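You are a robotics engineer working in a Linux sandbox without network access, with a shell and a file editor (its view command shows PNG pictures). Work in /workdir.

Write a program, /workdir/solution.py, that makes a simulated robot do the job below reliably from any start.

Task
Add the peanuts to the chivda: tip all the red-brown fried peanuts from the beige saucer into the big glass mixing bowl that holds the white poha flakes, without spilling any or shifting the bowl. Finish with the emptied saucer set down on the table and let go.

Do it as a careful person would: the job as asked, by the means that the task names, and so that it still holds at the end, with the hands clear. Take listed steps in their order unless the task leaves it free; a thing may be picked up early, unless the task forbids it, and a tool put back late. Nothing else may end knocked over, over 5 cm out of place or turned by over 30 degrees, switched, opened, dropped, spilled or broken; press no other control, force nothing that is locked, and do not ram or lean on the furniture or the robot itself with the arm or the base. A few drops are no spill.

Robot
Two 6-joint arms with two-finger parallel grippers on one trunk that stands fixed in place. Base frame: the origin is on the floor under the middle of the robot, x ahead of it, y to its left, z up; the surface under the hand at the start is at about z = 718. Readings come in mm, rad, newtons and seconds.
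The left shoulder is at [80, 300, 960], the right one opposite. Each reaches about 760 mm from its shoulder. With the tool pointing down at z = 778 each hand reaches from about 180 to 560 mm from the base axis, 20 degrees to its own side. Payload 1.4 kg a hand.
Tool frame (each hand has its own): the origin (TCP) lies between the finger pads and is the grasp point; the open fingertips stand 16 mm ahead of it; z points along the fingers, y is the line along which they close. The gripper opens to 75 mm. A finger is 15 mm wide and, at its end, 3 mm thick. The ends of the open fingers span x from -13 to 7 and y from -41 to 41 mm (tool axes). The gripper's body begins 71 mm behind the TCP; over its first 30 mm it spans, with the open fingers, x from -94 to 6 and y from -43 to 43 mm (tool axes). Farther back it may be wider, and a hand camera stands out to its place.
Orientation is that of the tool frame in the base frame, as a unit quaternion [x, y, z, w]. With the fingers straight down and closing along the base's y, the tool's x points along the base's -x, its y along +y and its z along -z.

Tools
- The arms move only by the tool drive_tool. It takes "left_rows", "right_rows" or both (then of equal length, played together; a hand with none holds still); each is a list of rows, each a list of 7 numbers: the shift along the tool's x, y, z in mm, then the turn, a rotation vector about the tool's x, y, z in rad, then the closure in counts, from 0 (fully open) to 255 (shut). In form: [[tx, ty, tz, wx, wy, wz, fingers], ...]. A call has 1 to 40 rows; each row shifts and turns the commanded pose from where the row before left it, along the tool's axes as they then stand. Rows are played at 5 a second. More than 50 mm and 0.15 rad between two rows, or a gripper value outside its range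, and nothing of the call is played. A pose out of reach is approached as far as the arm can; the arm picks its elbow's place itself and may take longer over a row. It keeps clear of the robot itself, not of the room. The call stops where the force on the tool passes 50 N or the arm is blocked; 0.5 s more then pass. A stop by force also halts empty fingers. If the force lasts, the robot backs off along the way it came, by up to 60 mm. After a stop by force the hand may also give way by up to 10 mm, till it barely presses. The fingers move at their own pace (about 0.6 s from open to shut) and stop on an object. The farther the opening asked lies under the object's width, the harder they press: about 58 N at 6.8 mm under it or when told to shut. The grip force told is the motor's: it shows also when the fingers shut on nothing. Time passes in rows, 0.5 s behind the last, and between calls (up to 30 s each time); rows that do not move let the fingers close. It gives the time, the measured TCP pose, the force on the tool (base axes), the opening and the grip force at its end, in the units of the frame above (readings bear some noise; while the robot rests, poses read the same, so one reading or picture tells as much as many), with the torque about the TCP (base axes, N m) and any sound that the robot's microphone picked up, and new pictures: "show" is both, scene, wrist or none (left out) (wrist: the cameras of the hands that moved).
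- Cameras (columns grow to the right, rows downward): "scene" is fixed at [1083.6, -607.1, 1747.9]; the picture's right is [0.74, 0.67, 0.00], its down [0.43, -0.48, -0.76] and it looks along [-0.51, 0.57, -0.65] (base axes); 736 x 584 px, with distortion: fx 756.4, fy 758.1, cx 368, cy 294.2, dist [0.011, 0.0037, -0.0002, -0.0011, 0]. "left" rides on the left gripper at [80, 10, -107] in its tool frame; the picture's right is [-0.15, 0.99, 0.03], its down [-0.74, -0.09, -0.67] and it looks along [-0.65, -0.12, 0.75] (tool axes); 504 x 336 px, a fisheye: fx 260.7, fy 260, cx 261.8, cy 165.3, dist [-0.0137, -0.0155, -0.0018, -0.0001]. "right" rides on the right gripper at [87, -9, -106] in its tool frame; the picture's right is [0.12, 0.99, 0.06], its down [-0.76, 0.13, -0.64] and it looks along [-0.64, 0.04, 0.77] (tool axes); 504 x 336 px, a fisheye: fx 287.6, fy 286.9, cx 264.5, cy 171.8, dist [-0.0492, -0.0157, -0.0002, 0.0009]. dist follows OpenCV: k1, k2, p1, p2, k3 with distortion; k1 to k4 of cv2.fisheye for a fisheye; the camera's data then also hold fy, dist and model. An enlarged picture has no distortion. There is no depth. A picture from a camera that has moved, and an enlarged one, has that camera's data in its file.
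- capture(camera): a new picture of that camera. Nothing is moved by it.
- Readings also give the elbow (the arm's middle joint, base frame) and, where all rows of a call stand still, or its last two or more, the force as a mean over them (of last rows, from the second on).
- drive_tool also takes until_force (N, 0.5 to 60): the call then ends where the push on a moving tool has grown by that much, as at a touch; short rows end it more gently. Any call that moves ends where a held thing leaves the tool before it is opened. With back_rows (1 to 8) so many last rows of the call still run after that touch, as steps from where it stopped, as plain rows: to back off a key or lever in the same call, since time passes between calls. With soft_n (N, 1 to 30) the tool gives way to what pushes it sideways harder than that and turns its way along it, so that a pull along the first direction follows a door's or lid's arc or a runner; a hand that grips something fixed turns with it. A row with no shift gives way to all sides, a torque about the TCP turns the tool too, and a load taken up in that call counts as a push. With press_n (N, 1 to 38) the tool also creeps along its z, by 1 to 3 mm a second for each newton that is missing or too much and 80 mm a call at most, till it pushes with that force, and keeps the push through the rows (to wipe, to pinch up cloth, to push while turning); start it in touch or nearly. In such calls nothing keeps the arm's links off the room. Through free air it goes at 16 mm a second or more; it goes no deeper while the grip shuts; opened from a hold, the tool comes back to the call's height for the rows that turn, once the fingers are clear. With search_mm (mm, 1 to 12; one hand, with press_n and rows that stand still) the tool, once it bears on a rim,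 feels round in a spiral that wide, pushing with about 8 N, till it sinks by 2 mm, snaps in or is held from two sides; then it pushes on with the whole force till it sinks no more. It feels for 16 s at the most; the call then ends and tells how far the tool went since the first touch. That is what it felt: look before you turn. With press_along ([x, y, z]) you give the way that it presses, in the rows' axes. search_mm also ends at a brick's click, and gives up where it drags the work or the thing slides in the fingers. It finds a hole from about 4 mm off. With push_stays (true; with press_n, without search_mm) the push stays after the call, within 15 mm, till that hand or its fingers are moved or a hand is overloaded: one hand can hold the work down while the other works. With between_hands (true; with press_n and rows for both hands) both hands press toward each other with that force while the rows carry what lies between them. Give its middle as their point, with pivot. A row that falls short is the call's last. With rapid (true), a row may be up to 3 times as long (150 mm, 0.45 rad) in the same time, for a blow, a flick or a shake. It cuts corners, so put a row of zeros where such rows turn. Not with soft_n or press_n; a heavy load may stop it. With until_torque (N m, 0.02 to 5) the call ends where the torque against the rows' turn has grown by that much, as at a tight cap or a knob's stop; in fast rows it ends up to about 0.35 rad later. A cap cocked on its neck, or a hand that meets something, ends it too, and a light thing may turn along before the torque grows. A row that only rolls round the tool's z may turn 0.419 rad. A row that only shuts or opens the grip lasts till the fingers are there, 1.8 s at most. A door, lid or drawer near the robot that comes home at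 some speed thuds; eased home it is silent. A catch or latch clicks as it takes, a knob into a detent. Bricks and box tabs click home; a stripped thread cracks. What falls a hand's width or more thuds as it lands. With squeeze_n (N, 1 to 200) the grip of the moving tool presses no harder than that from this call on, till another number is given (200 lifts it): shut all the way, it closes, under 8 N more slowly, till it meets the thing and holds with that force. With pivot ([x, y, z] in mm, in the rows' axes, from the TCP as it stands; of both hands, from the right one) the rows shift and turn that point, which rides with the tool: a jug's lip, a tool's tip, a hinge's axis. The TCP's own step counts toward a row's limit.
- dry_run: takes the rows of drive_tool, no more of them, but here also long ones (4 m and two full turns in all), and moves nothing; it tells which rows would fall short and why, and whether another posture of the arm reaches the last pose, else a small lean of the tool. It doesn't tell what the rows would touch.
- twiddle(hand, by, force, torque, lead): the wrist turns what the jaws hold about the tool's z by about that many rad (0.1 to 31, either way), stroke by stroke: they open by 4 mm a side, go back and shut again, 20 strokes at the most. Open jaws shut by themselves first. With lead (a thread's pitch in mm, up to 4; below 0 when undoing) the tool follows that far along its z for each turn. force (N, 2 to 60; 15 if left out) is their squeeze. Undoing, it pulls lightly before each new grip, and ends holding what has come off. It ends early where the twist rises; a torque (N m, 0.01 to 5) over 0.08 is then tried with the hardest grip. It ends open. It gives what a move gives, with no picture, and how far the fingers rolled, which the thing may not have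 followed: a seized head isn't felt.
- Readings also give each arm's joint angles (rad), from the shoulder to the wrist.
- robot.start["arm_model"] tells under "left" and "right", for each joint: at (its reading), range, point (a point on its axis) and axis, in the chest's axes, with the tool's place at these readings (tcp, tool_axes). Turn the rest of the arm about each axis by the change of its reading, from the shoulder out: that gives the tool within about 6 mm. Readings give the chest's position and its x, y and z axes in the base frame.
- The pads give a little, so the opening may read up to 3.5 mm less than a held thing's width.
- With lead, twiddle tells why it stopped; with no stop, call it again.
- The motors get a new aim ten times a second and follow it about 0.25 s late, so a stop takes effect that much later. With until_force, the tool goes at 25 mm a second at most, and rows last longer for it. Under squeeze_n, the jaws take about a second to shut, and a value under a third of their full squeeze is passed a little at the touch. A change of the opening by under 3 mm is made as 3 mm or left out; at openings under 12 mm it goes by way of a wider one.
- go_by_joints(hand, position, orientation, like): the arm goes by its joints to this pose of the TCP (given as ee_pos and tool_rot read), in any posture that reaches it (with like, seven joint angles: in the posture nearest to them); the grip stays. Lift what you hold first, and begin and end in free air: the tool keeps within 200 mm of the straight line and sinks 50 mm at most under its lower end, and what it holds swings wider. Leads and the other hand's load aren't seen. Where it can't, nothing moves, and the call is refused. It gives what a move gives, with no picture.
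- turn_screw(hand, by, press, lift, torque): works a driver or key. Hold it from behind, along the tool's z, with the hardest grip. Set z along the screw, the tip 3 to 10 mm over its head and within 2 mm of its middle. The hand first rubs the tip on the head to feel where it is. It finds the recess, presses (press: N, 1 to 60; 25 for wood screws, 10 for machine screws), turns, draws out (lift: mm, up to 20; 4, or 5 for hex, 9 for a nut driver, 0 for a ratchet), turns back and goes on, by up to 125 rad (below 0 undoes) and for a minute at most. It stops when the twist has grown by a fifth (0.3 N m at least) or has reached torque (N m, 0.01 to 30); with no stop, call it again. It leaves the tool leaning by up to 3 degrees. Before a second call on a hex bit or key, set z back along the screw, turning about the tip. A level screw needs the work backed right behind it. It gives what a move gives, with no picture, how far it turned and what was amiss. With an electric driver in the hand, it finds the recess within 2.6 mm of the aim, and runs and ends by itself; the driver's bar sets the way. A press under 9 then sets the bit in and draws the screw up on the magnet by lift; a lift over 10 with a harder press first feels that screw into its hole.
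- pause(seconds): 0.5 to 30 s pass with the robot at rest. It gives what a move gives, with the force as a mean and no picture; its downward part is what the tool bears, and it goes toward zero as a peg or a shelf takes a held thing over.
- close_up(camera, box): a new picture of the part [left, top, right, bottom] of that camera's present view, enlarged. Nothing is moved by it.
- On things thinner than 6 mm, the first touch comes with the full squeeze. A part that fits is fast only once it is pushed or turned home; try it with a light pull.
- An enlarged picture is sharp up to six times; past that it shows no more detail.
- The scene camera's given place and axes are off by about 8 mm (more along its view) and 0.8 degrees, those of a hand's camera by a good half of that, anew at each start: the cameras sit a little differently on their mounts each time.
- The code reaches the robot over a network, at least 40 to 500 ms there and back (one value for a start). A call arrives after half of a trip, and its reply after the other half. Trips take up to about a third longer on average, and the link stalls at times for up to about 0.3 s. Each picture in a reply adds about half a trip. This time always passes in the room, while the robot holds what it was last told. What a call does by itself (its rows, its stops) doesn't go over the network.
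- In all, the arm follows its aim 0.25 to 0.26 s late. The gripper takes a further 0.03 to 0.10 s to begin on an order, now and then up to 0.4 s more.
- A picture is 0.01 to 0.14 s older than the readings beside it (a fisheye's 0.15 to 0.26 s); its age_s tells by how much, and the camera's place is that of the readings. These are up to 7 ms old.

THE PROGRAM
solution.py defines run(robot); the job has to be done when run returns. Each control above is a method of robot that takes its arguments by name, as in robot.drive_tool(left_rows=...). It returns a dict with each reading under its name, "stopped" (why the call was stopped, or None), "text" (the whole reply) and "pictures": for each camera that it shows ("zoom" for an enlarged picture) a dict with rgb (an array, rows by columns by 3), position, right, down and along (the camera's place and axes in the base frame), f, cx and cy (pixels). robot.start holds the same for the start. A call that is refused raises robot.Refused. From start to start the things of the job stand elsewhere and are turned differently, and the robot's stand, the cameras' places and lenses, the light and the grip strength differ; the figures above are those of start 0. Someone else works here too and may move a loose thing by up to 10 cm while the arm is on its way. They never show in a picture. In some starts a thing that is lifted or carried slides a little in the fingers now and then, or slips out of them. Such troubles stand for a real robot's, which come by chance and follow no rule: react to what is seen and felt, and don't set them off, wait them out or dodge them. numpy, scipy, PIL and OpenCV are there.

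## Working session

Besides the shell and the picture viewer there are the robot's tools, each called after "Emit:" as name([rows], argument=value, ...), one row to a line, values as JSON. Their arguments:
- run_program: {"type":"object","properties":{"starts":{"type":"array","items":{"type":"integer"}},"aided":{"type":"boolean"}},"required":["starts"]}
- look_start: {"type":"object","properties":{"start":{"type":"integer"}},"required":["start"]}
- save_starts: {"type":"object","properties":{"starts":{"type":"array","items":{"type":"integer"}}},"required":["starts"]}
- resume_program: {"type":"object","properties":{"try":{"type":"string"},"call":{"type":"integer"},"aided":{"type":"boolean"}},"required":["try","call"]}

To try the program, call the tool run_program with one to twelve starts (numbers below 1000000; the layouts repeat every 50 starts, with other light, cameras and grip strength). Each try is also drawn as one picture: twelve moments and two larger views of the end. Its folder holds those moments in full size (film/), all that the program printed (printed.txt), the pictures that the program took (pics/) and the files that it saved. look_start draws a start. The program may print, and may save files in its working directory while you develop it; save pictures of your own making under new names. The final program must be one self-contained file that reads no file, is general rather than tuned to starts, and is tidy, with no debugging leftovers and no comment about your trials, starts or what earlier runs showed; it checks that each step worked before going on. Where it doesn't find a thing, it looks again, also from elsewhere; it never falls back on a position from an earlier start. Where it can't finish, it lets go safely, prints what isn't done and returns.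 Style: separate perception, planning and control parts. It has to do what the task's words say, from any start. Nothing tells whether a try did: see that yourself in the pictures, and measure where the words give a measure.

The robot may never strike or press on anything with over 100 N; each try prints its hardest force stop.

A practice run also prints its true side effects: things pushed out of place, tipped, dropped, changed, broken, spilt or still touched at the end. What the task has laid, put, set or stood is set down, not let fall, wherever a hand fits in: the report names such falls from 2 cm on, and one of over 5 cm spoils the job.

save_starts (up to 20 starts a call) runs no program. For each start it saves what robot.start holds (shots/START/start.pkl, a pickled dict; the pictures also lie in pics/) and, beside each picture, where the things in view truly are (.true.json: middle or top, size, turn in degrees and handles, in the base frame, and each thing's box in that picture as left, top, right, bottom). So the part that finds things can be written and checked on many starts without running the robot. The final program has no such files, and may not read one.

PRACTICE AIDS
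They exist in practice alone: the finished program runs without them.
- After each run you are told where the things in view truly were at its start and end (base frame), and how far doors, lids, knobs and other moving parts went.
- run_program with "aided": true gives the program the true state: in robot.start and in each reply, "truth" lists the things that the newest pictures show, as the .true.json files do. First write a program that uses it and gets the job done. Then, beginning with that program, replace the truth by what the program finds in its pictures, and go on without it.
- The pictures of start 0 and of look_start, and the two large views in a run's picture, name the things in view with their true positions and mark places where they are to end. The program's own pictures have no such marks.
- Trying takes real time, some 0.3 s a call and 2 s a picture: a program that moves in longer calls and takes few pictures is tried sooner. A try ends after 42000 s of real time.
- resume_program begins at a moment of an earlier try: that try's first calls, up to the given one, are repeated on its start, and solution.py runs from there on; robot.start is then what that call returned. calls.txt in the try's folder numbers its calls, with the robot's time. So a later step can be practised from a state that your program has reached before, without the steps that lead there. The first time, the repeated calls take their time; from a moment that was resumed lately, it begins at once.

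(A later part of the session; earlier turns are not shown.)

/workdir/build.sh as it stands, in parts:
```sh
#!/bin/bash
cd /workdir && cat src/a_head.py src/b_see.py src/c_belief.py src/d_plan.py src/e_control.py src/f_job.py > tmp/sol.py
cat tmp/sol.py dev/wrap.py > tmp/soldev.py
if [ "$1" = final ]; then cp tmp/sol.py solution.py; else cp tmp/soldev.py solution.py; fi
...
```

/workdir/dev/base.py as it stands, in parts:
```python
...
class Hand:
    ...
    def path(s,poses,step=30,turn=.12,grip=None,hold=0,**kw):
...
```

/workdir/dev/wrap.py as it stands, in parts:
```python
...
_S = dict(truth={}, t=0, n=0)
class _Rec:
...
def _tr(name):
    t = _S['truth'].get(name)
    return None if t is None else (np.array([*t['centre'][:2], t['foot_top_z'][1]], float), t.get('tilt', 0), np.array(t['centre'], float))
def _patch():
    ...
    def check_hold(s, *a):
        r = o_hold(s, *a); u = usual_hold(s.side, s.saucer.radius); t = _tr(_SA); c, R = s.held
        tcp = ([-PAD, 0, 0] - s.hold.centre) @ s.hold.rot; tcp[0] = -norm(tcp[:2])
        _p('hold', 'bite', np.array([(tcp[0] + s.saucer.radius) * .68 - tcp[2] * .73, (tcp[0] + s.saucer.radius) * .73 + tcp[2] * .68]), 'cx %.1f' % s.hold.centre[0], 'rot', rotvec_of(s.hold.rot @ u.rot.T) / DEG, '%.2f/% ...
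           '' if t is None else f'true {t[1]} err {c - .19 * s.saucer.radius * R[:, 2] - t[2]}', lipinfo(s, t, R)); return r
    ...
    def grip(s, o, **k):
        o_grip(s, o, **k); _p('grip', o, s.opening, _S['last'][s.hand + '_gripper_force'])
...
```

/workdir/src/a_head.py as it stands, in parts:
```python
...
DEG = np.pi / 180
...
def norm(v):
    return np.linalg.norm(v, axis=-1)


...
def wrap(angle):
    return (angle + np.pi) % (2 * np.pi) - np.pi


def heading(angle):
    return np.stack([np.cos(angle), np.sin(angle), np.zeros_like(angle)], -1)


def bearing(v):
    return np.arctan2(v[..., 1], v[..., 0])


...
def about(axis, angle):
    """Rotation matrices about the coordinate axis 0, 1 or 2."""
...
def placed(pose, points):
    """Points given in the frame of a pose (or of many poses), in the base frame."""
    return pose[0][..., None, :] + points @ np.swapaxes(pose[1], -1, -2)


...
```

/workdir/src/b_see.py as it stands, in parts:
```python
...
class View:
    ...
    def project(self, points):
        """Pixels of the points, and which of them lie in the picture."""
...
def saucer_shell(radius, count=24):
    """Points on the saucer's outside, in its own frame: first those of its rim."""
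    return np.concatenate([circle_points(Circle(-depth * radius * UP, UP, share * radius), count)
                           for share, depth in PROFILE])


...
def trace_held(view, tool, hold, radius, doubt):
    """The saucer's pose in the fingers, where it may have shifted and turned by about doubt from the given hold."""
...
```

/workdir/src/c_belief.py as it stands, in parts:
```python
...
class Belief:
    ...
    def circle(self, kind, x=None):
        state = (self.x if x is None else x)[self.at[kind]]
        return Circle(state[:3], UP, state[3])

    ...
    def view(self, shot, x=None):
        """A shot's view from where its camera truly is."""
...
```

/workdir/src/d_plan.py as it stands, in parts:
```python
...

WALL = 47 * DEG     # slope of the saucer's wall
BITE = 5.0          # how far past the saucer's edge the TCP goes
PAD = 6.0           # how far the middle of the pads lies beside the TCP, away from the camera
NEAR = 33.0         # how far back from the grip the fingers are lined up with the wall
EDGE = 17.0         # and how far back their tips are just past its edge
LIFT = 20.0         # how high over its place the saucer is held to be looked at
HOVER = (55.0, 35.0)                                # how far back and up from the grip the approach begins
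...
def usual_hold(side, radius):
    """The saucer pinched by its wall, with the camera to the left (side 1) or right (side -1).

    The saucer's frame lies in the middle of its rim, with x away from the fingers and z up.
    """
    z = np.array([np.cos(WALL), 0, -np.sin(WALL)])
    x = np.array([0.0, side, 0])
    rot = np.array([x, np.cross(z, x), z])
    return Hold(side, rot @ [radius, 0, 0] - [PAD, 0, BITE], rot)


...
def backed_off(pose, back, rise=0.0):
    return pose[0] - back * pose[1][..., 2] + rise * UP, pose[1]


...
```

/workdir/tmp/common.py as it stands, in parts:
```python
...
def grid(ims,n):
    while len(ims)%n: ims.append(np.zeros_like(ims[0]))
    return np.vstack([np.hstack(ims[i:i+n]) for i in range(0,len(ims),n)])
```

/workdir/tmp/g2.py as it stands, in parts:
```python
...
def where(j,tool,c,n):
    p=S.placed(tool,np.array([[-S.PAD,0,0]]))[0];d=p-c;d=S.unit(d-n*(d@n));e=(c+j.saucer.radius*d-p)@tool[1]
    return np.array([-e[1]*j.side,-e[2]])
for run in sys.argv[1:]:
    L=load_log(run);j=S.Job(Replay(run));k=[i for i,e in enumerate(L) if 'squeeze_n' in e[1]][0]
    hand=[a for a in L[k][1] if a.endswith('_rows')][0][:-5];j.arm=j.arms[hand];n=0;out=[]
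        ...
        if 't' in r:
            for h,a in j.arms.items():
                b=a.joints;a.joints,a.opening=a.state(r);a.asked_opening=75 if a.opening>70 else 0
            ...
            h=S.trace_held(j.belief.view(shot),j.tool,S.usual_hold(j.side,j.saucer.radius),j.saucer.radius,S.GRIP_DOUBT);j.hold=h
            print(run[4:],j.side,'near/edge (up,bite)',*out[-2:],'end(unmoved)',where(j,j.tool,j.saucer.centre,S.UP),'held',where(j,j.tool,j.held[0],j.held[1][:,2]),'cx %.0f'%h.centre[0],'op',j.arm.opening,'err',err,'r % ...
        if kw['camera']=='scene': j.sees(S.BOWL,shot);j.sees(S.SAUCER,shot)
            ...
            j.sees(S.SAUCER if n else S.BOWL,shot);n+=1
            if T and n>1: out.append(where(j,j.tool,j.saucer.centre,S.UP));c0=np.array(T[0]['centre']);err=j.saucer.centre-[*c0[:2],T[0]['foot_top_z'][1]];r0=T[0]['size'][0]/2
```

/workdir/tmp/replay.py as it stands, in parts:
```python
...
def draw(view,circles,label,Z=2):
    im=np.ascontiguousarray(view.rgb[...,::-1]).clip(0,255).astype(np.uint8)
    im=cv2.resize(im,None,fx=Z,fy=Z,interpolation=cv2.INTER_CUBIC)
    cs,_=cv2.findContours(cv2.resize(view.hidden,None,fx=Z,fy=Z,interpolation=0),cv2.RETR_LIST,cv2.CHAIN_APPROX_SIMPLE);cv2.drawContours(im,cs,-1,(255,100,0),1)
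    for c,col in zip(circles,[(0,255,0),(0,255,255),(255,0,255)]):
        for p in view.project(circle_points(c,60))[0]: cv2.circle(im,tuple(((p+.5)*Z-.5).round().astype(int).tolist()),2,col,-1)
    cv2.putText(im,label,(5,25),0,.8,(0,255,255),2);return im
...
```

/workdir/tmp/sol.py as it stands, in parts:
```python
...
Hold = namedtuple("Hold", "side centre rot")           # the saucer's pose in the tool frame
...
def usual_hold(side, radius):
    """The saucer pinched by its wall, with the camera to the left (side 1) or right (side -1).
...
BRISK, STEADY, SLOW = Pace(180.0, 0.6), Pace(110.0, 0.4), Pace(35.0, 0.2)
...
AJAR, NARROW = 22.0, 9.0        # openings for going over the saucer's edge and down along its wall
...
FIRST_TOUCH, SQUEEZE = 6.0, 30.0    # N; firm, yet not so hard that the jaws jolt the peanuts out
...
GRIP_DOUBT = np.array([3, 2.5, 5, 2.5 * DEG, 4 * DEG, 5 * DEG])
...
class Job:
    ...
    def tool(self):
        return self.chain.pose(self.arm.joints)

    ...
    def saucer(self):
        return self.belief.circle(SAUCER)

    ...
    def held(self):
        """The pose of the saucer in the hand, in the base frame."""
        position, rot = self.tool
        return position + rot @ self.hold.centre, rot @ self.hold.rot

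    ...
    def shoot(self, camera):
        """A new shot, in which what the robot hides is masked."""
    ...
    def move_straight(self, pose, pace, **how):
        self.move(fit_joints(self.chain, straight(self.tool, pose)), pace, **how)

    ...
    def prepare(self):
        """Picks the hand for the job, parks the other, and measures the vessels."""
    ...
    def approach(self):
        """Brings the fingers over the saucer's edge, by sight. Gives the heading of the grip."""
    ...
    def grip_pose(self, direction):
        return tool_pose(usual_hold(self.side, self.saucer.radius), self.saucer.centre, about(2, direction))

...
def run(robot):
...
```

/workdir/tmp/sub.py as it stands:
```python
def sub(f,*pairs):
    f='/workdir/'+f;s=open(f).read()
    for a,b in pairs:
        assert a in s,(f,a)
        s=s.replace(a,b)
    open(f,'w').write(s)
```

View /workdir/runs/028_start10/z.png

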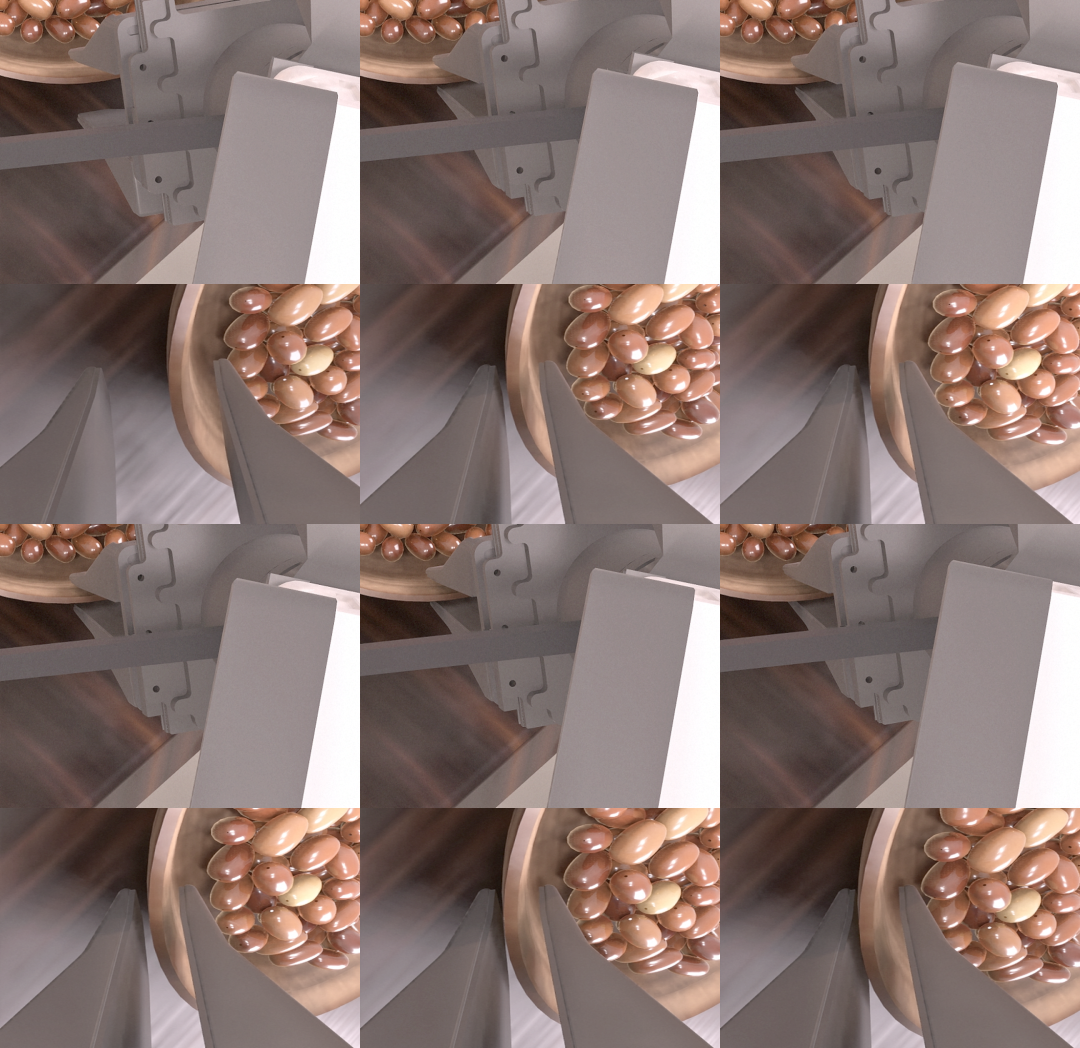

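```bash
cd /workdir && python3 - <<'E'
import sys; sys.path.insert(0,'tmp')
from sub import sub
sub('tmp/g2.py',("            if T and n>1:","""            if i==k-1:
                t=j.tool;u=S.usual_hold(j.side,j.saucer.radius);R=S.about(2,S.bearing(t[1][:,2]))
                h=S.trace_held(j.belief.view(shot),t,S.Hold(j.side,(j.saucer.centre-t[0])@t[1],t[1].T@R),j.saucer.radius,np.array([4,4,5,.02,.02,.02]));j.hold=h
                sil=where(j,t,j.held[0],j.held[1][:,2]),j.held[0]-j.saucer.centre,'pushed %.1f'%((np.array(L[k][2][hand+'_ee_pos'])-t0)@t[1][:,1]*j.side)
                v=j.belief.view(shot);im=draw(v,[j.saucer],run[4:],3)
                for p in v.project(S.placed(j.held,S.saucer_shell(j.saucer.radius,60)))[0][:120]: cv2.circle(im,tuple(((p+.5)*3-.5).round().astype(int).tolist()),1,(255,0,255),-1)
                x,y=(v.project(j.saucer.centre)[0]*3).astype(int);ims.append(cv2.getRectSubPix(im,(480,700),(float(x),float(y+70))));j.hold=None
            if T and n>1:"""),("            for h,a in j.arms.items():","            t0=np.array(r[hand+'_ee_pos'])\n            for h,a in j.arms.items():"),
("*out[-2:],'end(unmoved)',where(j,j.tool,j.saucer.centre,S.UP)","out[-1],'sil',*sil"),("for run in sys","ims=[]\nfor run in sys"))
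open('tmp/g2.py','a').write("cv2.imwrite('/workdir/tmp/m0.png',grid(ims[:3],3))\n")
E
OMP_NUM_THREADS=1 python3 tmp/g2.py $(ls runs | grep ^020) | sed 's/near.edge (up,bite)//; s/err.*//'
```

```text
start10 1  [-1.7 -8.9] sil [-2.7 -7.3] [-0.1  0.7  1.8] pushed 3.5 held [ 0.2 -2.8] cx 0 op 4.0 
start13 -1  [-4.  -9.9] sil [-4.7 -7.6] [-1.2  0.7  1.9] pushed 4.1 held [1.8 1.4] cx -2 op 4.9 
start17 1  [ -1.6 -12.7] sil [ -2.8 -12.8] [ 1.  -0.2  0.8] pushed 2.6 held [1.6 0.8] cx -4 op 3.7 
start18 -1  [ -0.1 -13.7] sil [ -0.8 -12.4] [-0.3  0.4  1.4] pushed 1.1 held [ 1.4 -0.2] cx -4 op 4.4 
start19 -1  [ -2.1 -19.3] sil [ -1.7 -17.5] [-1.4  0.9  2. ] pushed 2.1 held [ 1.  -7.9] cx -5 op 4.8 
start2 -1  [  0.9 -16.2] sil [  0.3 -15. ] [-0.4  0.3  1.3] pushed 1.4 held [1.7 0.2] cx -7 op 5.0 
start20 -1  [ -3.3 -14.5] sil [ -3.7 -14.1] [-0.  -0.   1.3] pushed 3.9 held [2.2 1.1] cx -2 op 5.0 
start22 -1  [  1.2 -15.8] sil [  1.2 -15.8] [0. 0. 0.] pushed 1.0 held [2.2 4.6] cx -6 op 4.2 
start23 -1  [ -2.2 -12.7] sil [ -2.6 -11.1] [-0.6  0.6  1.6] pushed 2.6 held [2.1 0.4] cx -1 op 5.0 
start26 1  [ -2.4 -14.6] sil [ -3.5 -13.9] [0.6 0.5 1.3] pushed 2.0 held [0.5 4.5] cx -3 op 5.0 
start27 -1  [ -1.2 -12.4] sil [ -1.2 -12.4] [0. 0. 0.] pushed 3.0 held [2. 1.] cx -2 op 5.3 
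start6 1  [ -3.  -14.6] sil [ -3.  -14.6] [0. 0. 0.] pushed 4.4 held [1.7 0.5] cx -1 op 5.0 
```

View /workdir/tmp/m0.png

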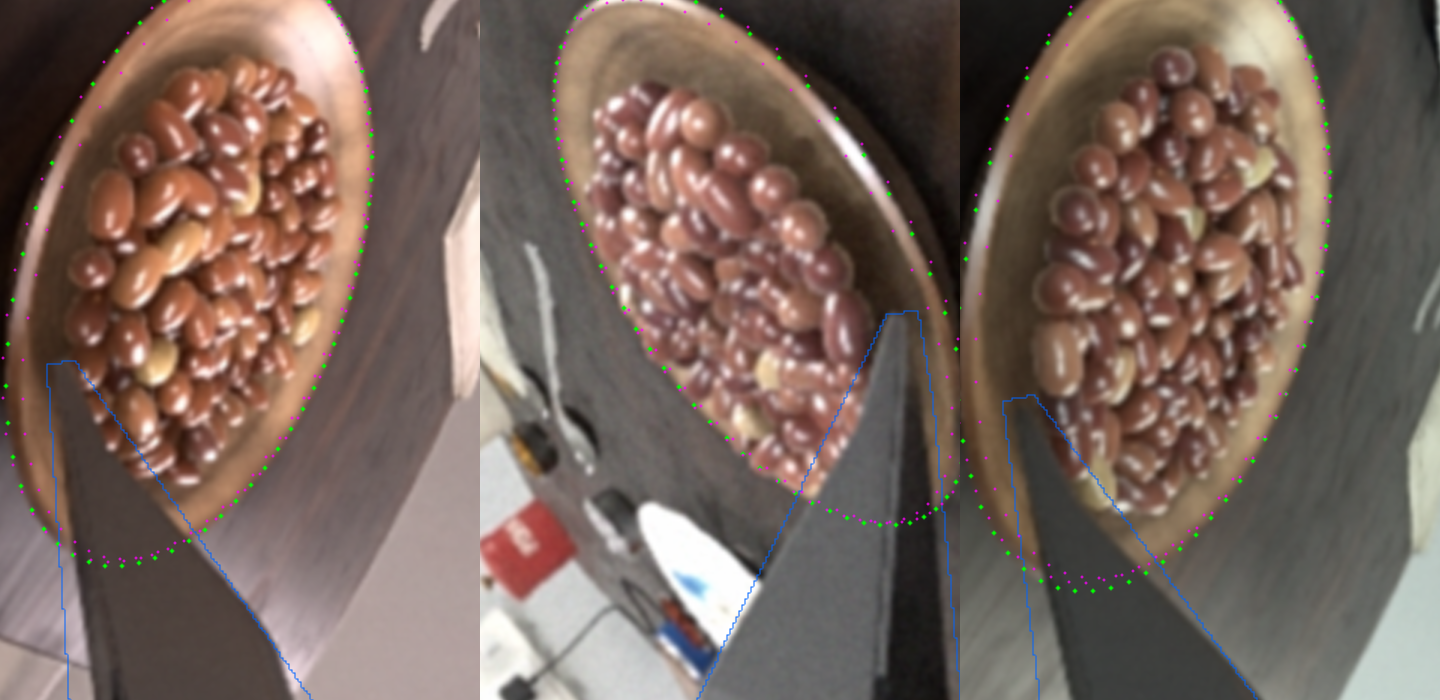

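```bash
cd /workdir && cat build.sh && python3 - <<'E'
import sys; sys.path.insert(0,'tmp')
from sub import sub
sub('src/d_plan.py',("WALL = 47 * DEG","WALL = 45 * DEG"),("BITE = 5.0 ","BITE = 10.0"),
("PAD = 6.0           # how far the middle of the pads lies beside the TCP, away from the camera\n",
"PAD = 6.0           # how far the middle of the pads lies beside the TCP, away from the camera\nINSET = 2.2         # how far the middle of the wall lies inside the traced edge\n"),
("NEAR = 33.0","NEAR = 38.0"),("EDGE = 17.0","EDGE = 20.0"),
("rot @ [radius, 0, 0] - [PAD, 0, BITE]","rot @ [radius, 0, 0] - [PAD, side * INSET, BITE]"))
sub('dev/wrap.py',(""", '%.2f/%.2f' % getattr(trace_held, 'info', (0, 0))""",""),("* .68 - tcp[2] * .73","* .71 - tcp[2] * .71"),("* .73 + tcp[2] * .68","* .71 + tcp[2] * .71"))
E
cat > dev/griptest.py <<'E'

def _run(robot):
    job = Job(robot); job.prepare(); o = globals()['plan_grip']
    try:
      for dh in (0, 14, -10, 7, 20):
        globals()['plan_grip'] = lambda *a: (lambda g: g._replace(heading=g.heading + job.side * dh * DEG))(o(*a))
        try:
            direction = job.approach(); c0 = _tr(_SA)[2]; p0 = job.tool[0]
            job.arm.grip(NARROW, squeeze_n=FIRST_TOUCH); op = job.arm.opening; push = (job.tool[0] - p0) @ job.tool[1][:, 1] * job.side
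            job.move_straight(job.grip_pose(direction), SLOW, free=False); e = (job.tool[0] - job.grip_pose(direction)[0]) @ job.tool[1] * [1, job.side, 1]
            job.shoot(job.arm.hand); c1 = _tr(_SA)[2]
            job.arm.grip(0.0); job.arm.grip(0.0, squeeze_n=SQUEEZE)
            job.hold = usual_hold(job.side, job.saucer.radius); job.check_hold(GRIP_DOUBT)
            tcp = ([-PAD, 0, 0] - job.hold.centre) @ job.hold.rot
            print('G', _S['n'], 'op', op, job.arm.opening, 'push %.1f' % push, 'err', e, 'drag %.0f' % ((c1 - c0) @ heading(direction)), 'tilt', _tr(_SA)[1], 'bite %.0f' % ((job.saucer.radius - norm(tcp[:2]) - tcp[2]) * .71))
        except Setback as e: print('G Setback', e)
        job.hold = None; job.arm.grip(NARROW + 4); job.move_straight(backed_off(job.tool, HOVER[0]), SLOW, load=0.0)
    finally: globals()['plan_grip'] = o
E
./build.sh && cat dev/griptest.py >> solution.py
```

```text
#!/bin/bash
cd /workdir && cat src/a_head.py src/b_see.py src/c_belief.py src/d_plan.py src/e_control.py src/f_job.py > tmp/sol.py
cat tmp/sol.py dev/wrap.py > tmp/soldev.py
if [ "$1" = final ]; then cp tmp/sol.py solution.py; else cp tmp/soldev.py solution.py; fi
python3 -c "import ast;ast.parse(open('/workdir/solution.py').read())"
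```

Emit:
run_program(starts=[26,10,23,13,18,20], aided=true)

```text
start 26: the program ran to its end; ended at 153 s after 103 calls; force stops 0; side effects: spilled 1 ml, and the words allow no drop; picture: runs/029_start26/film.png
truly, at the start (base frame, mm): saucer of fried peanuts middle [391.0, -52.0, 828.0], turned 135.0 degrees; glass mixing bowl middle [757.0, 130.0, 884.0], turned -22.0 degrees; saucer of chana dal middle [563.0, 430.0, 825.0], turned -109.0 degrees; spoon middle [641.0, -329.0, 823.0], turned 41.0 degrees; teaspoon middle [681.0, -405.0, 821.0], turned 13.0 degrees; steel snack bowl middle [556.0, 603.0, 835.0], turned -121.0 degrees; flowered plate middle [711.0, -141.0, 825.0], turned -56.0 degrees; round wooden board middle [727.0, 146.0, 827.0], turned -84.0 degrees; openwork place mat middle [749.0, 152.0, 814.0], turned -84.0 degrees; steel snack bowl middle [676.0, 571.0, 835.0], turned -64.0 degrees; napkin middle [710.0, -535.0, 815.0], its own corners [[594.0, -442.0, 814.0], [595.0, -449.0, 815.0], [602.0, -446.0, 816.0], [605.0, -443.0, 817.0]], 26% lying open; kitchen scale tare button middle [499.0, 705.0, 833.0], slid to -0.0 (shut 0.0, open 2.0); artificial fir tree middle [834.0, 324.0, 899.0], turned -84.0 degrees
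truly, at the end (base frame, mm): saucer of fried peanuts middle [403.0, -64.0, 828.0], turned 134.0 degrees; glass mixing bowl middle [757.0, 130.0, 884.0], turned -22.0 degrees; flowered plate middle [711.0, -141.0, 825.0], turned -56.0 degrees; spoon middle [641.0, -329.0, 823.0], turned 41.0 degrees
truly, parts that move: kitchen scale tare button slides from 0 (shut) to 2 (open) mm: -0 at the start, -0 to -0 on the way, -0 at the end
                                                                                                                                                                                                                                                                                                                                                                                                                                                                                                                                                                                                                                                                                                                                                                                                                                                                                                                                                                                                                                                                                                                                                                                                                                                                                                                                                                                                                                                                                                                                                                                                                                                                                                                                                                                                                                                                                                                                                                                                                                  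                                                                                                                                                                                                                                                                                                                                                                                                                                                                                                                                                        end 152.7

start 10: the program ran to its end; ended at 183 s after 101 calls; force stops 0; side effects: none; picture: runs/029_start10/film.png
truly, at the start (base frame, mm): saucer of fried peanuts middle [414.0, -81.0, 862.0], turned -46.0 degrees; glass mixing bowl middle [818.0, 256.0, 920.0], turned 145.0 degrees; napkin middle [690.0, -426.0, 849.0], its own corners [[585.0, -313.0, 847.0], [585.0, -320.0, 849.0], [593.0, -318.0, 850.0], [597.0, -315.0, 851.0]], 26% lying open; spoon middle [687.0, -169.0, 857.0], turned -3.0 degrees; teaspoon middle [727.0, -256.0, 855.0], turned -31.0 degrees; round wooden board middle [813.0, 269.0, 861.0], turned -92.0 degrees; saucer of chana dal middle [702.0, 595.0, 859.0], turned -45.0 degrees; salt cup middle [833.0, -239.0, 859.0], turned -100.0 degrees; openwork place mat middle [836.0, 271.0, 848.0], turned -92.0 degrees
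truly, at the end (base frame, mm): saucer of fried peanuts middle [418.0, -94.0, 862.0], turned -53.0 degrees; glass mixing bowl middle [818.0, 256.0, 920.0], turned 145.0 degrees; spoon middle [687.0, -169.0, 857.0], turned -3.0 degrees; napkin middle [690.0, -426.0, 849.0], its own corners [[585.0, -313.0, 847.0], [585.0, -320.0, 849.0], [593.0, -318.0, 850.0], [597.0, -315.0, 851.0]], 26% lying open; flowered plate middle [752.0, -22.0, 860.0], turned -64.0 degrees
                                                                                                                                                                                                                                                                                                                                                                                                                                                                                                                                                                                                                                                                                                                                                                                                                                                                                                                                                                                                                                                                                                                                                                                                                                                                                                                                                                                                                                                                                                                                                                                                                                                                                                                                                                                                                                                                                                                                                                                                      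                                                                                                                                                                                                                                                                                                                                                                                                                                                                                                                                                                                    end 183.2

start 23: the program ran to its end; ended at 163 s after 103 calls; force stops 0; side effects: none; picture: runs/029_start23/film.png
truly, at the start (base frame, mm): saucer of fried peanuts middle [332.0, -46.0, 840.0], turned 147.0 degrees; glass mixing bowl middle [688.0, 68.0, 897.0], turned 97.0 degrees; saucer of chana dal middle [583.0, 417.0, 837.0], turned -55.0 degrees; teaspoon middle [554.0, -448.0, 833.0], turned -1.0 degrees; spoon middle [605.0, -386.0, 834.0], turned 2.0 degrees; flowered plate middle [631.0, -187.0, 838.0], turned -64.0 degrees; steel snack bowl middle [505.0, 544.0, 848.0], turned -79.0 degrees; napkin middle [575.0, -579.0, 827.0], its own corners [[473.0, -470.0, 826.0], [472.0, -477.0, 827.0], [480.0, -475.0, 828.0], [484.0, -472.0, 830.0]], 26% lying open; salt cup middle [735.0, -333.0, 837.0], turned -90.0 degrees; round wooden board middle [687.0, 97.0, 839.0], turned -92.0 degrees; steel snack bowl middle [696.0, 522.0, 848.0], turned -94.0 degrees; openwork place mat middle [710.0, 99.0, 826.0], turned -92.0 degrees; chilli cup middle [793.0, -273.0, 837.0], turned -109.0 degrees; artificial fir tree middle [818.0, 259.0, 917.0], turned -92.0 degrees; artificial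 spider plant middle [796.0, -125.0, 927.0], turned -92.0 degrees
truly, at the end (base frame, mm): saucer of fried peanuts middle [348.0, -93.0, 840.0], turned 144.0 degrees; glass mixing bowl middle [688.0, 68.0, 897.0], turned 97.0 degrees; flowered plate middle [631.0, -187.0, 838.0], turned -64.0 degrees; round wooden board middle [687.0, 97.0, 839.0], turned -92.0 degrees; teaspoon middle [554.0, -448.0, 833.0], turned -1.0 degrees; openwork place mat middle [710.0, 99.0, 826.0], turned -92.0 degrees; spoon middle [605.0, -386.0, 834.0], turned 2.0 degrees; napkin middle [575.0, -579.0, 827.0], its own corners [[473.0, -470.0, 826.0], [472.0, -477.0, 827.0], [480.0, -475.0, 828.0], [484.0, -472.0, 830.0]], 26% lying open
                                                                                                                                                                                                                                                                                                                                                                                                                                                                                                                                                                                                                                                                                                                                                                                                                                                                                                                                                                                                                                                                                                                                                                                                                                                                                                                                                                                                                                                                                                                                                                                                                                                                                                                             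                                                                                                                                                                                                                                                                                                                                                                                                                                                                                                                                                                                                                                                                                                                                                                                                                                                             end 163.1

start 13: the program ran to its end; ended at 145 s after 97 calls; force stops 0; side effects: none; picture: runs/029_start13/film.png
truly, at the start (base frame, mm): saucer of fried peanuts middle [371.0, -83.0, 753.0], turned 67.0 degrees; glass mixing bowl middle [682.0, 178.0, 804.0], turned -29.0 degrees; saucer of chana dal middle [538.0, 457.0, 750.0], turned -90.0 degrees; spoon middle [586.0, -247.0, 748.0], turned 1.0 degrees; teaspoon middle [621.0, -316.0, 746.0], turned 18.0 degrees; napkin middle [627.0, -439.0, 741.0], its own corners [[524.0, -352.0, 740.0], [525.0, -358.0, 741.0], [531.0, -356.0, 742.0], [534.0, -353.0, 744.0]], 26% lying open; steel snack bowl middle [447.0, 577.0, 760.0], turned -99.0 degrees; round wooden board middle [660.0, 177.0, 752.0], turned -85.0 degrees; openwork place mat middle [680.0, 181.0, 740.0], turned -85.0 degrees; flowered plate middle [638.0, -83.0, 751.0], turned -57.0 degrees; salt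 cup middle [723.0, -225.0, 750.0], turned -59.0 degrees; artificial fir tree middle [762.0, 335.0, 823.0], turned -85.0 degrees; steel snack bowl middle [621.0, 581.0, 760.0], turned -63.0 degrees; kitchen scale tare button middle [409.0, 688.0, 758.0], slid to -0.0 (shut 0.0, open 2.0); turmeric cup middle [782.0, -347.0, 750.0], turned -141.0 degrees; chilli cup middle [758.0, -157.0, 750.0], turned -37.0 degrees
truly, at the end (base frame, mm): saucer of fried peanuts middle [391.0, -128.0, 753.0], turned 64.0 degrees; glass mixing bowl middle [682.0, 178.0, 804.0], turned -29.0 degrees; flowered plate middle [638.0, -83.0, 751.0], turned -57.0 degrees; spoon middle [586.0, -247.0, 748.0], turned 1.0 degrees; round wooden board middle [660.0, 177.0, 752.0], turned -85.0 degrees; openwork place mat middle [680.0, 181.0, 740.0], turned -85.0 degrees; artificial spider plant middle [780.0, -11.0, 834.0], turned -85.0 degrees; teaspoon middle [621.0, -316.0, 746.0], turned 18.0 degrees; salt cup middle [723.0, -225.0, 750.0], turned -59.0 degrees; chilli cup middle [758.0, -157.0, 750.0], turned -37.0 degrees
truly, parts that move: kitchen scale tare button slides from 0 (shut) to 2 (open) mm: -0 at the start, -0 to -0 on the way, -0 at the end
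                                                                                                                                                                                                                                                                                                                                                                                                                                                                                                                                                                                                                                                                                                                                                                                                                                                                                                                                                                                                                                                                                                                                                                                                                                                                                                                                                                                                                                                                                                                                                                                                                                                                                                                                                                                                                                                                                                                                                                                                                                                                                                                                                                                                                                                                                                                                                                                                                                                                                                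                                                                                          end 145.1

start 18: the program ran to its end; ended at 159 s after 103 calls; force stops 0; side effects: spilled 1 ml, and the words allow no drop; picture: runs/029_start18/film.png
truly, at the start (base frame, mm): saucer of fried peanuts middle [332.0, -89.0, 823.0], turned 111.0 degrees; glass mixing bowl middle [715.0, 70.0, 879.0], turned -84.0 degrees; saucer of chana dal middle [569.0, 387.0, 819.0], turned -63.0 degrees; spoon middle [566.0, -357.0, 817.0], turned -30.0 degrees; steel snack bowl middle [536.0, 532.0, 830.0], turned -39.0 degrees; flowered plate middle [661.0, -200.0, 820.0], turned -61.0 degrees; teaspoon middle [647.0, -464.0, 816.0], turned 6.0 degrees; napkin middle [621.0, -596.0, 810.0], its own corners [[514.0, -491.0, 808.0], [514.0, -498.0, 810.0], [521.0, -496.0, 811.0], [525.0, -493.0, 812.0]], 26% lying open; round wooden board middle [706.0, 87.0, 821.0], turned -89.0 degrees; kitchen scale tare button middle [519.0, 661.0, 828.0], slid to -0.0 (shut 0.0, open 2.0); steel snack bowl middle [709.0, 525.0, 830.0], turned -46.0 degrees; salt cup middle [772.0, -426.0, 820.0], turned -126.0 degrees; openwork place mat middle [729.0, 90.0, 809.0], turned -89.0 degrees; chilli cup middle [823.0, -320.0, 820.0], turned -121.0 degrees; artificial fir tree middle [831.0, 255.0, 898.0], turned -89.0 degrees; artificial spider plant middle [824.0, -132.0, 907.0], turned -89.0 degrees
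truly, at the end (base frame, mm): saucer of fried peanuts middle [342.0, -95.0, 823.0], turned 115.0 degrees; glass mixing bowl middle [715.0, 70.0, 879.0], turned -84.0 degrees; round wooden board middle [706.0, 87.0, 821.0], turned -89.0 degrees; flowered plate middle [661.0, -200.0, 820.0], turned -61.0 degrees; spoon middle [566.0, -357.0, 817.0], turned -30.0 degrees; openwork place mat middle [729.0, 90.0, 809.0], turned -89.0 degrees; saucer of chana dal middle [569.0, 387.0, 819.0], turned -63.0 degrees; teaspoon middle [647.0, -464.0, 816.0], turned 6.0 degrees
truly, parts that move: kitchen scale tare button slides from 0 (shut) to 2 (open) mm: -0 at the start, -0 to -0 on the way, -0 at the end
                                                                                                                                                                                                                                                                                                                                                                                                                                                                                                                                                                                                                                                                                                                                                                                                                                                                                                                                                                                                                                                                                                                                                                                                                                                                                                                                                                                                                                                                                                                                                                                                                                                                                                                                                  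                                                                                                                                                                                                                                                                                                                                                                                                                                                                                                                                                                                                                                                                                                                                                                                                                                        end 159.2

start 20: the program ran to its end; ended at 158 s after 103 calls; force stops 0; side effects: none; picture: runs/029_start20/film.png
truly, at the start (base frame, mm): saucer of fried peanuts middle [380.0, -49.0, 784.0], turned 164.0 degrees; glass mixing bowl middle [677.0, 19.0, 836.0], turned 68.0 degrees; saucer of chana dal middle [546.0, 335.0, 781.0], turned -47.0 degrees; spoon middle [497.0, -379.0, 778.0], turned -25.0 degrees; teaspoon middle [478.0, -440.0, 777.0], turned -22.0 degrees; flowered plate middle [595.0, -216.0, 781.0], turned -66.0 degrees; steel snack bowl middle [520.0, 496.0, 791.0], turned -103.0 degrees; salt cup middle [641.0, -376.0, 781.0], turned -140.0 degrees; napkin middle [528.0, -580.0, 772.0], its own corners [[436.0, -475.0, 770.0], [435.0, -481.0, 772.0], [443.0, -479.0, 772.0], [446.0, -477.0, 774.0]], 26% lying open; steel snack bowl middle [658.0, 474.0, 791.0], turned -148.0 degrees; kitchen scale tare button middle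 [529.0, 614.0, 788.0], slid to -0.0 (shut 0.0, open 2.0); chilli cup middle [750.0, -302.0, 781.0], turned -95.0 degrees; turmeric cup middle [690.0, -508.0, 781.0], turned -131.0 degrees; round wooden board middle [659.0, 47.0, 783.0], turned -94.0 degrees; artificial spider plant middle [752.0, -165.0, 863.0], turned -94.0 degrees; openwork place mat middle [680.0, 48.0, 771.0], turned -94.0 degrees
truly, at the end (base frame, mm): saucer of fried peanuts middle [390.0, -48.0, 784.0], turned 160.0 degrees; glass mixing bowl middle [677.0, 19.0, 836.0], turned 68.0 degrees; flowered plate middle [595.0, -216.0, 781.0], turned -66.0 degrees; spoon middle [497.0, -379.0, 778.0], turned -25.0 degrees; teaspoon middle [478.0, -440.0, 777.0], turned -22.0 degrees; round wooden board middle [659.0, 47.0, 783.0], turned -94.0 degrees; saucer of chana dal middle [546.0, 335.0, 781.0], turned -47.0 degrees; salt cup middle [641.0, -376.0, 781.0], turned -140.0 degrees; openwork place mat middle [680.0, 48.0, 771.0], turned -94.0 degrees; artificial spider plant middle [752.0, -165.0, 863.0], turned -94.0 degrees; steel snack bowl middle [520.0, 496.0, 791.0], turned -103.0 degrees; chilli cup middle [750.0, -302.0, 781.0], turned -95.0 degrees
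truly, parts that move: kitchen scale tare button slides from 0 (shut) to 2 (open) mm: -0 at the start, -0 to -0 on the way, -0 at the end
                                                                                                                                                                                                                                                                                                                                                                                                                                                                                                                                                                                                                                                                                                                                                                                                                                                                                                                                                                                                                                                                                                                                                                                                                                                                                                                                                                                                                                                                                                                                                                                                                                                                                                                                                                                                                                                                                                                                                                                                                                                                                                                                                                                                                                                                                                                                                     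                                                                                                                                                                                                                                     end 158.4
```

```bash
cd /workdir && for r in runs/029*; do echo $r; grep -E '^G|Error' $r/printed.txt; done
```

```text
runs/029_start10
G 25 op 8.4 5.3 push 1.3 err [-0.   0.8 -0.4] drag 0 tilt 3 bite 10
G 44 op 8.4 5.3 push 1.7 err [-0.4  1.2 -1.1] drag 0 tilt 2 bite 10
G 61 op 10.2 5.3 push 2.2 err [-1.1  2.8 -0.8] drag 4 tilt 2 bite 11
G 80 op 8.4 5.9 push 1.8 err [-0.4  1.2 -0.2] drag 1 tilt 2 bite 10
G 99 op 9.6 5.6 push 1.6 err [ 0.1  1.5 -1.1] drag 1 tilt 3 bite 10
runs/029_start13
G 23 op 7.2 4.9 push 2.9 err [-3.   9.7 -1.5] drag 13 tilt 3 bite 1
G 42 op 8.0 4.6 push 1.4 err [-1.3  2.9 -1.5] drag 4 tilt 3 bite 9
G 59 op 8.0 3.4 push 1.4 err [-1.8 10.  -1. ] drag 14 tilt 4 bite 3
G 78 op 8.0 4.6 push 2.2 err [-0.8  3.1 -0.3] drag 5 tilt 3 bite 8
G 95 op 7.2 4.9 push 0.0 err [-4.7  8.4 -1.7] drag 13 tilt 3 bite 2
runs/029_start18
G 25 op 8.2 5.0 push 2.1 err [ 0.4  1.1 -0.1] drag 0 tilt 2 bite 10
G 46 op 8.2 5.0 push 1.1 err [-2.6  2.1 -1.1] drag 2 tilt 2 bite 7
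G 63 op 8.3 5.4 push 2.2 err [ 0.   0.9 -0.7] drag 0 tilt 3 bite 9
G 82 op 9.6 5.9 push 0.0 err [-0.4 -0.2 -0.6] drag 0 tilt 2 bite 10
G 101 op 7.8 4.7 push -0.1 err [-1.6  1.7 -1. ] drag 1 tilt 3 bite 5
runs/029_start20
G 29 op 10.2 5.3 push 0.5 err [-0.9  1.9  0. ] drag 1 tilt 2 bite 13
G 46 op 8.6 5.3 push 0.2 err [-0.4  2.  -0.2] drag 1 tilt 3 bite 14
G 63 op 8.6 5.3 push -0.8 err [-2.3  2.3  0.9] drag 0 tilt 3 bite 7
G 82 op 8.9 5.0 push 1.7 err [-0.8  1.2 -0.4] drag 0 tilt 2 bite 10
G 101 op 7.6 5.6 push 0.2 err [-0.7  1.   0.3] drag 0 tilt 1 bite 2
runs/029_start23
G 23 op 7.6 5.3 push 2.2 err [-5.6  8.2 -1.6] drag 12 tilt 5 bite 2
G 44 op 8.6 5.0 push -0.2 err [-0.2  2.2 -0.8] drag 1 tilt 4 bite 13
G 61 op 7.9 4.0 push 0.5 err [-3.1 10.1 -1.3] drag 14 tilt 5 bite 15
G 82 op 8.2 5.3 push -0.6 err [-3.   8.9 -2.7] drag 13 tilt 4 bite 10
G 101 op 10.6 5.0 push 0.8 err [ 0.2  0.1 -0.1] drag 0 tilt 3 bite 7
runs/029_start26
G 23 op 8.6 5.0 push 2.6 err [ 0.   0.7 -1.3] drag 1 tilt 3 bite 9
G 42 op 9.9 5.1 push -1.0 err [-0.6  0.2 -0.7] drag 1 tilt 2 bite 7
G 63 op 8.2 5.0 push -0.3 err [-0.1  8.1 -1.6] drag 12 tilt 3 bite 3
G 82 op 7.8 5.6 push 1.7 err [ 0.1  0.9 -0.5] drag 1 tilt 2 bite 11
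G 101 op 9.1 4.5 push -0.1 err [-0.4  1.  -0.8] drag 0 tilt 2 bite 10
```

```bash
cd /workdir && ls && ls runs | tail -30 && wc -l src/*.py dev/*.py && cat build.sh
```

```text
build.sh
dev
pics
runs
shots
solution.py
src
start0
tmp
019_start0
019_start15
019_start2
019_start23
020_start10
020_start13
020_start17
020_start18
020_start19
020_start2
020_start20
020_start22
020_start23
020_start26
020_start27
020_start6
021_start26
022_start26
023_start26
024_start26
025_start26
026_start26
027_start26
028_start10
029_start10
029_start13
029_start18
029_start20
029_start23
029_start26
  188 src/a_head.py
  319 src/b_see.py
  134 src/c_belief.py
  221 src/d_plan.py
   88 src/e_control.py
  331 src/f_job.py
   42 dev/base.py
   37 dev/cam.py
   40 dev/det.py
   21 dev/e1.py
   60 dev/e2.py
   28 dev/e3.py
    8 dev/e4.py
   18 dev/griptest.py
   72 dev/wrap.py
 1607 total
#!/bin/bash
cd /workdir && cat src/a_head.py src/b_see.py src/c_belief.py src/d_plan.py src/e_control.py src/f_job.py > tmp/sol.py
cat tmp/sol.py dev/wrap.py > tmp/soldev.py
if [ "$1" = final ]; then cp tmp/sol.py solution.py; else cp tmp/soldev.py solution.py; fi
python3 -c "import ast;ast.parse(open('/workdir/solution.py').read())"
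```

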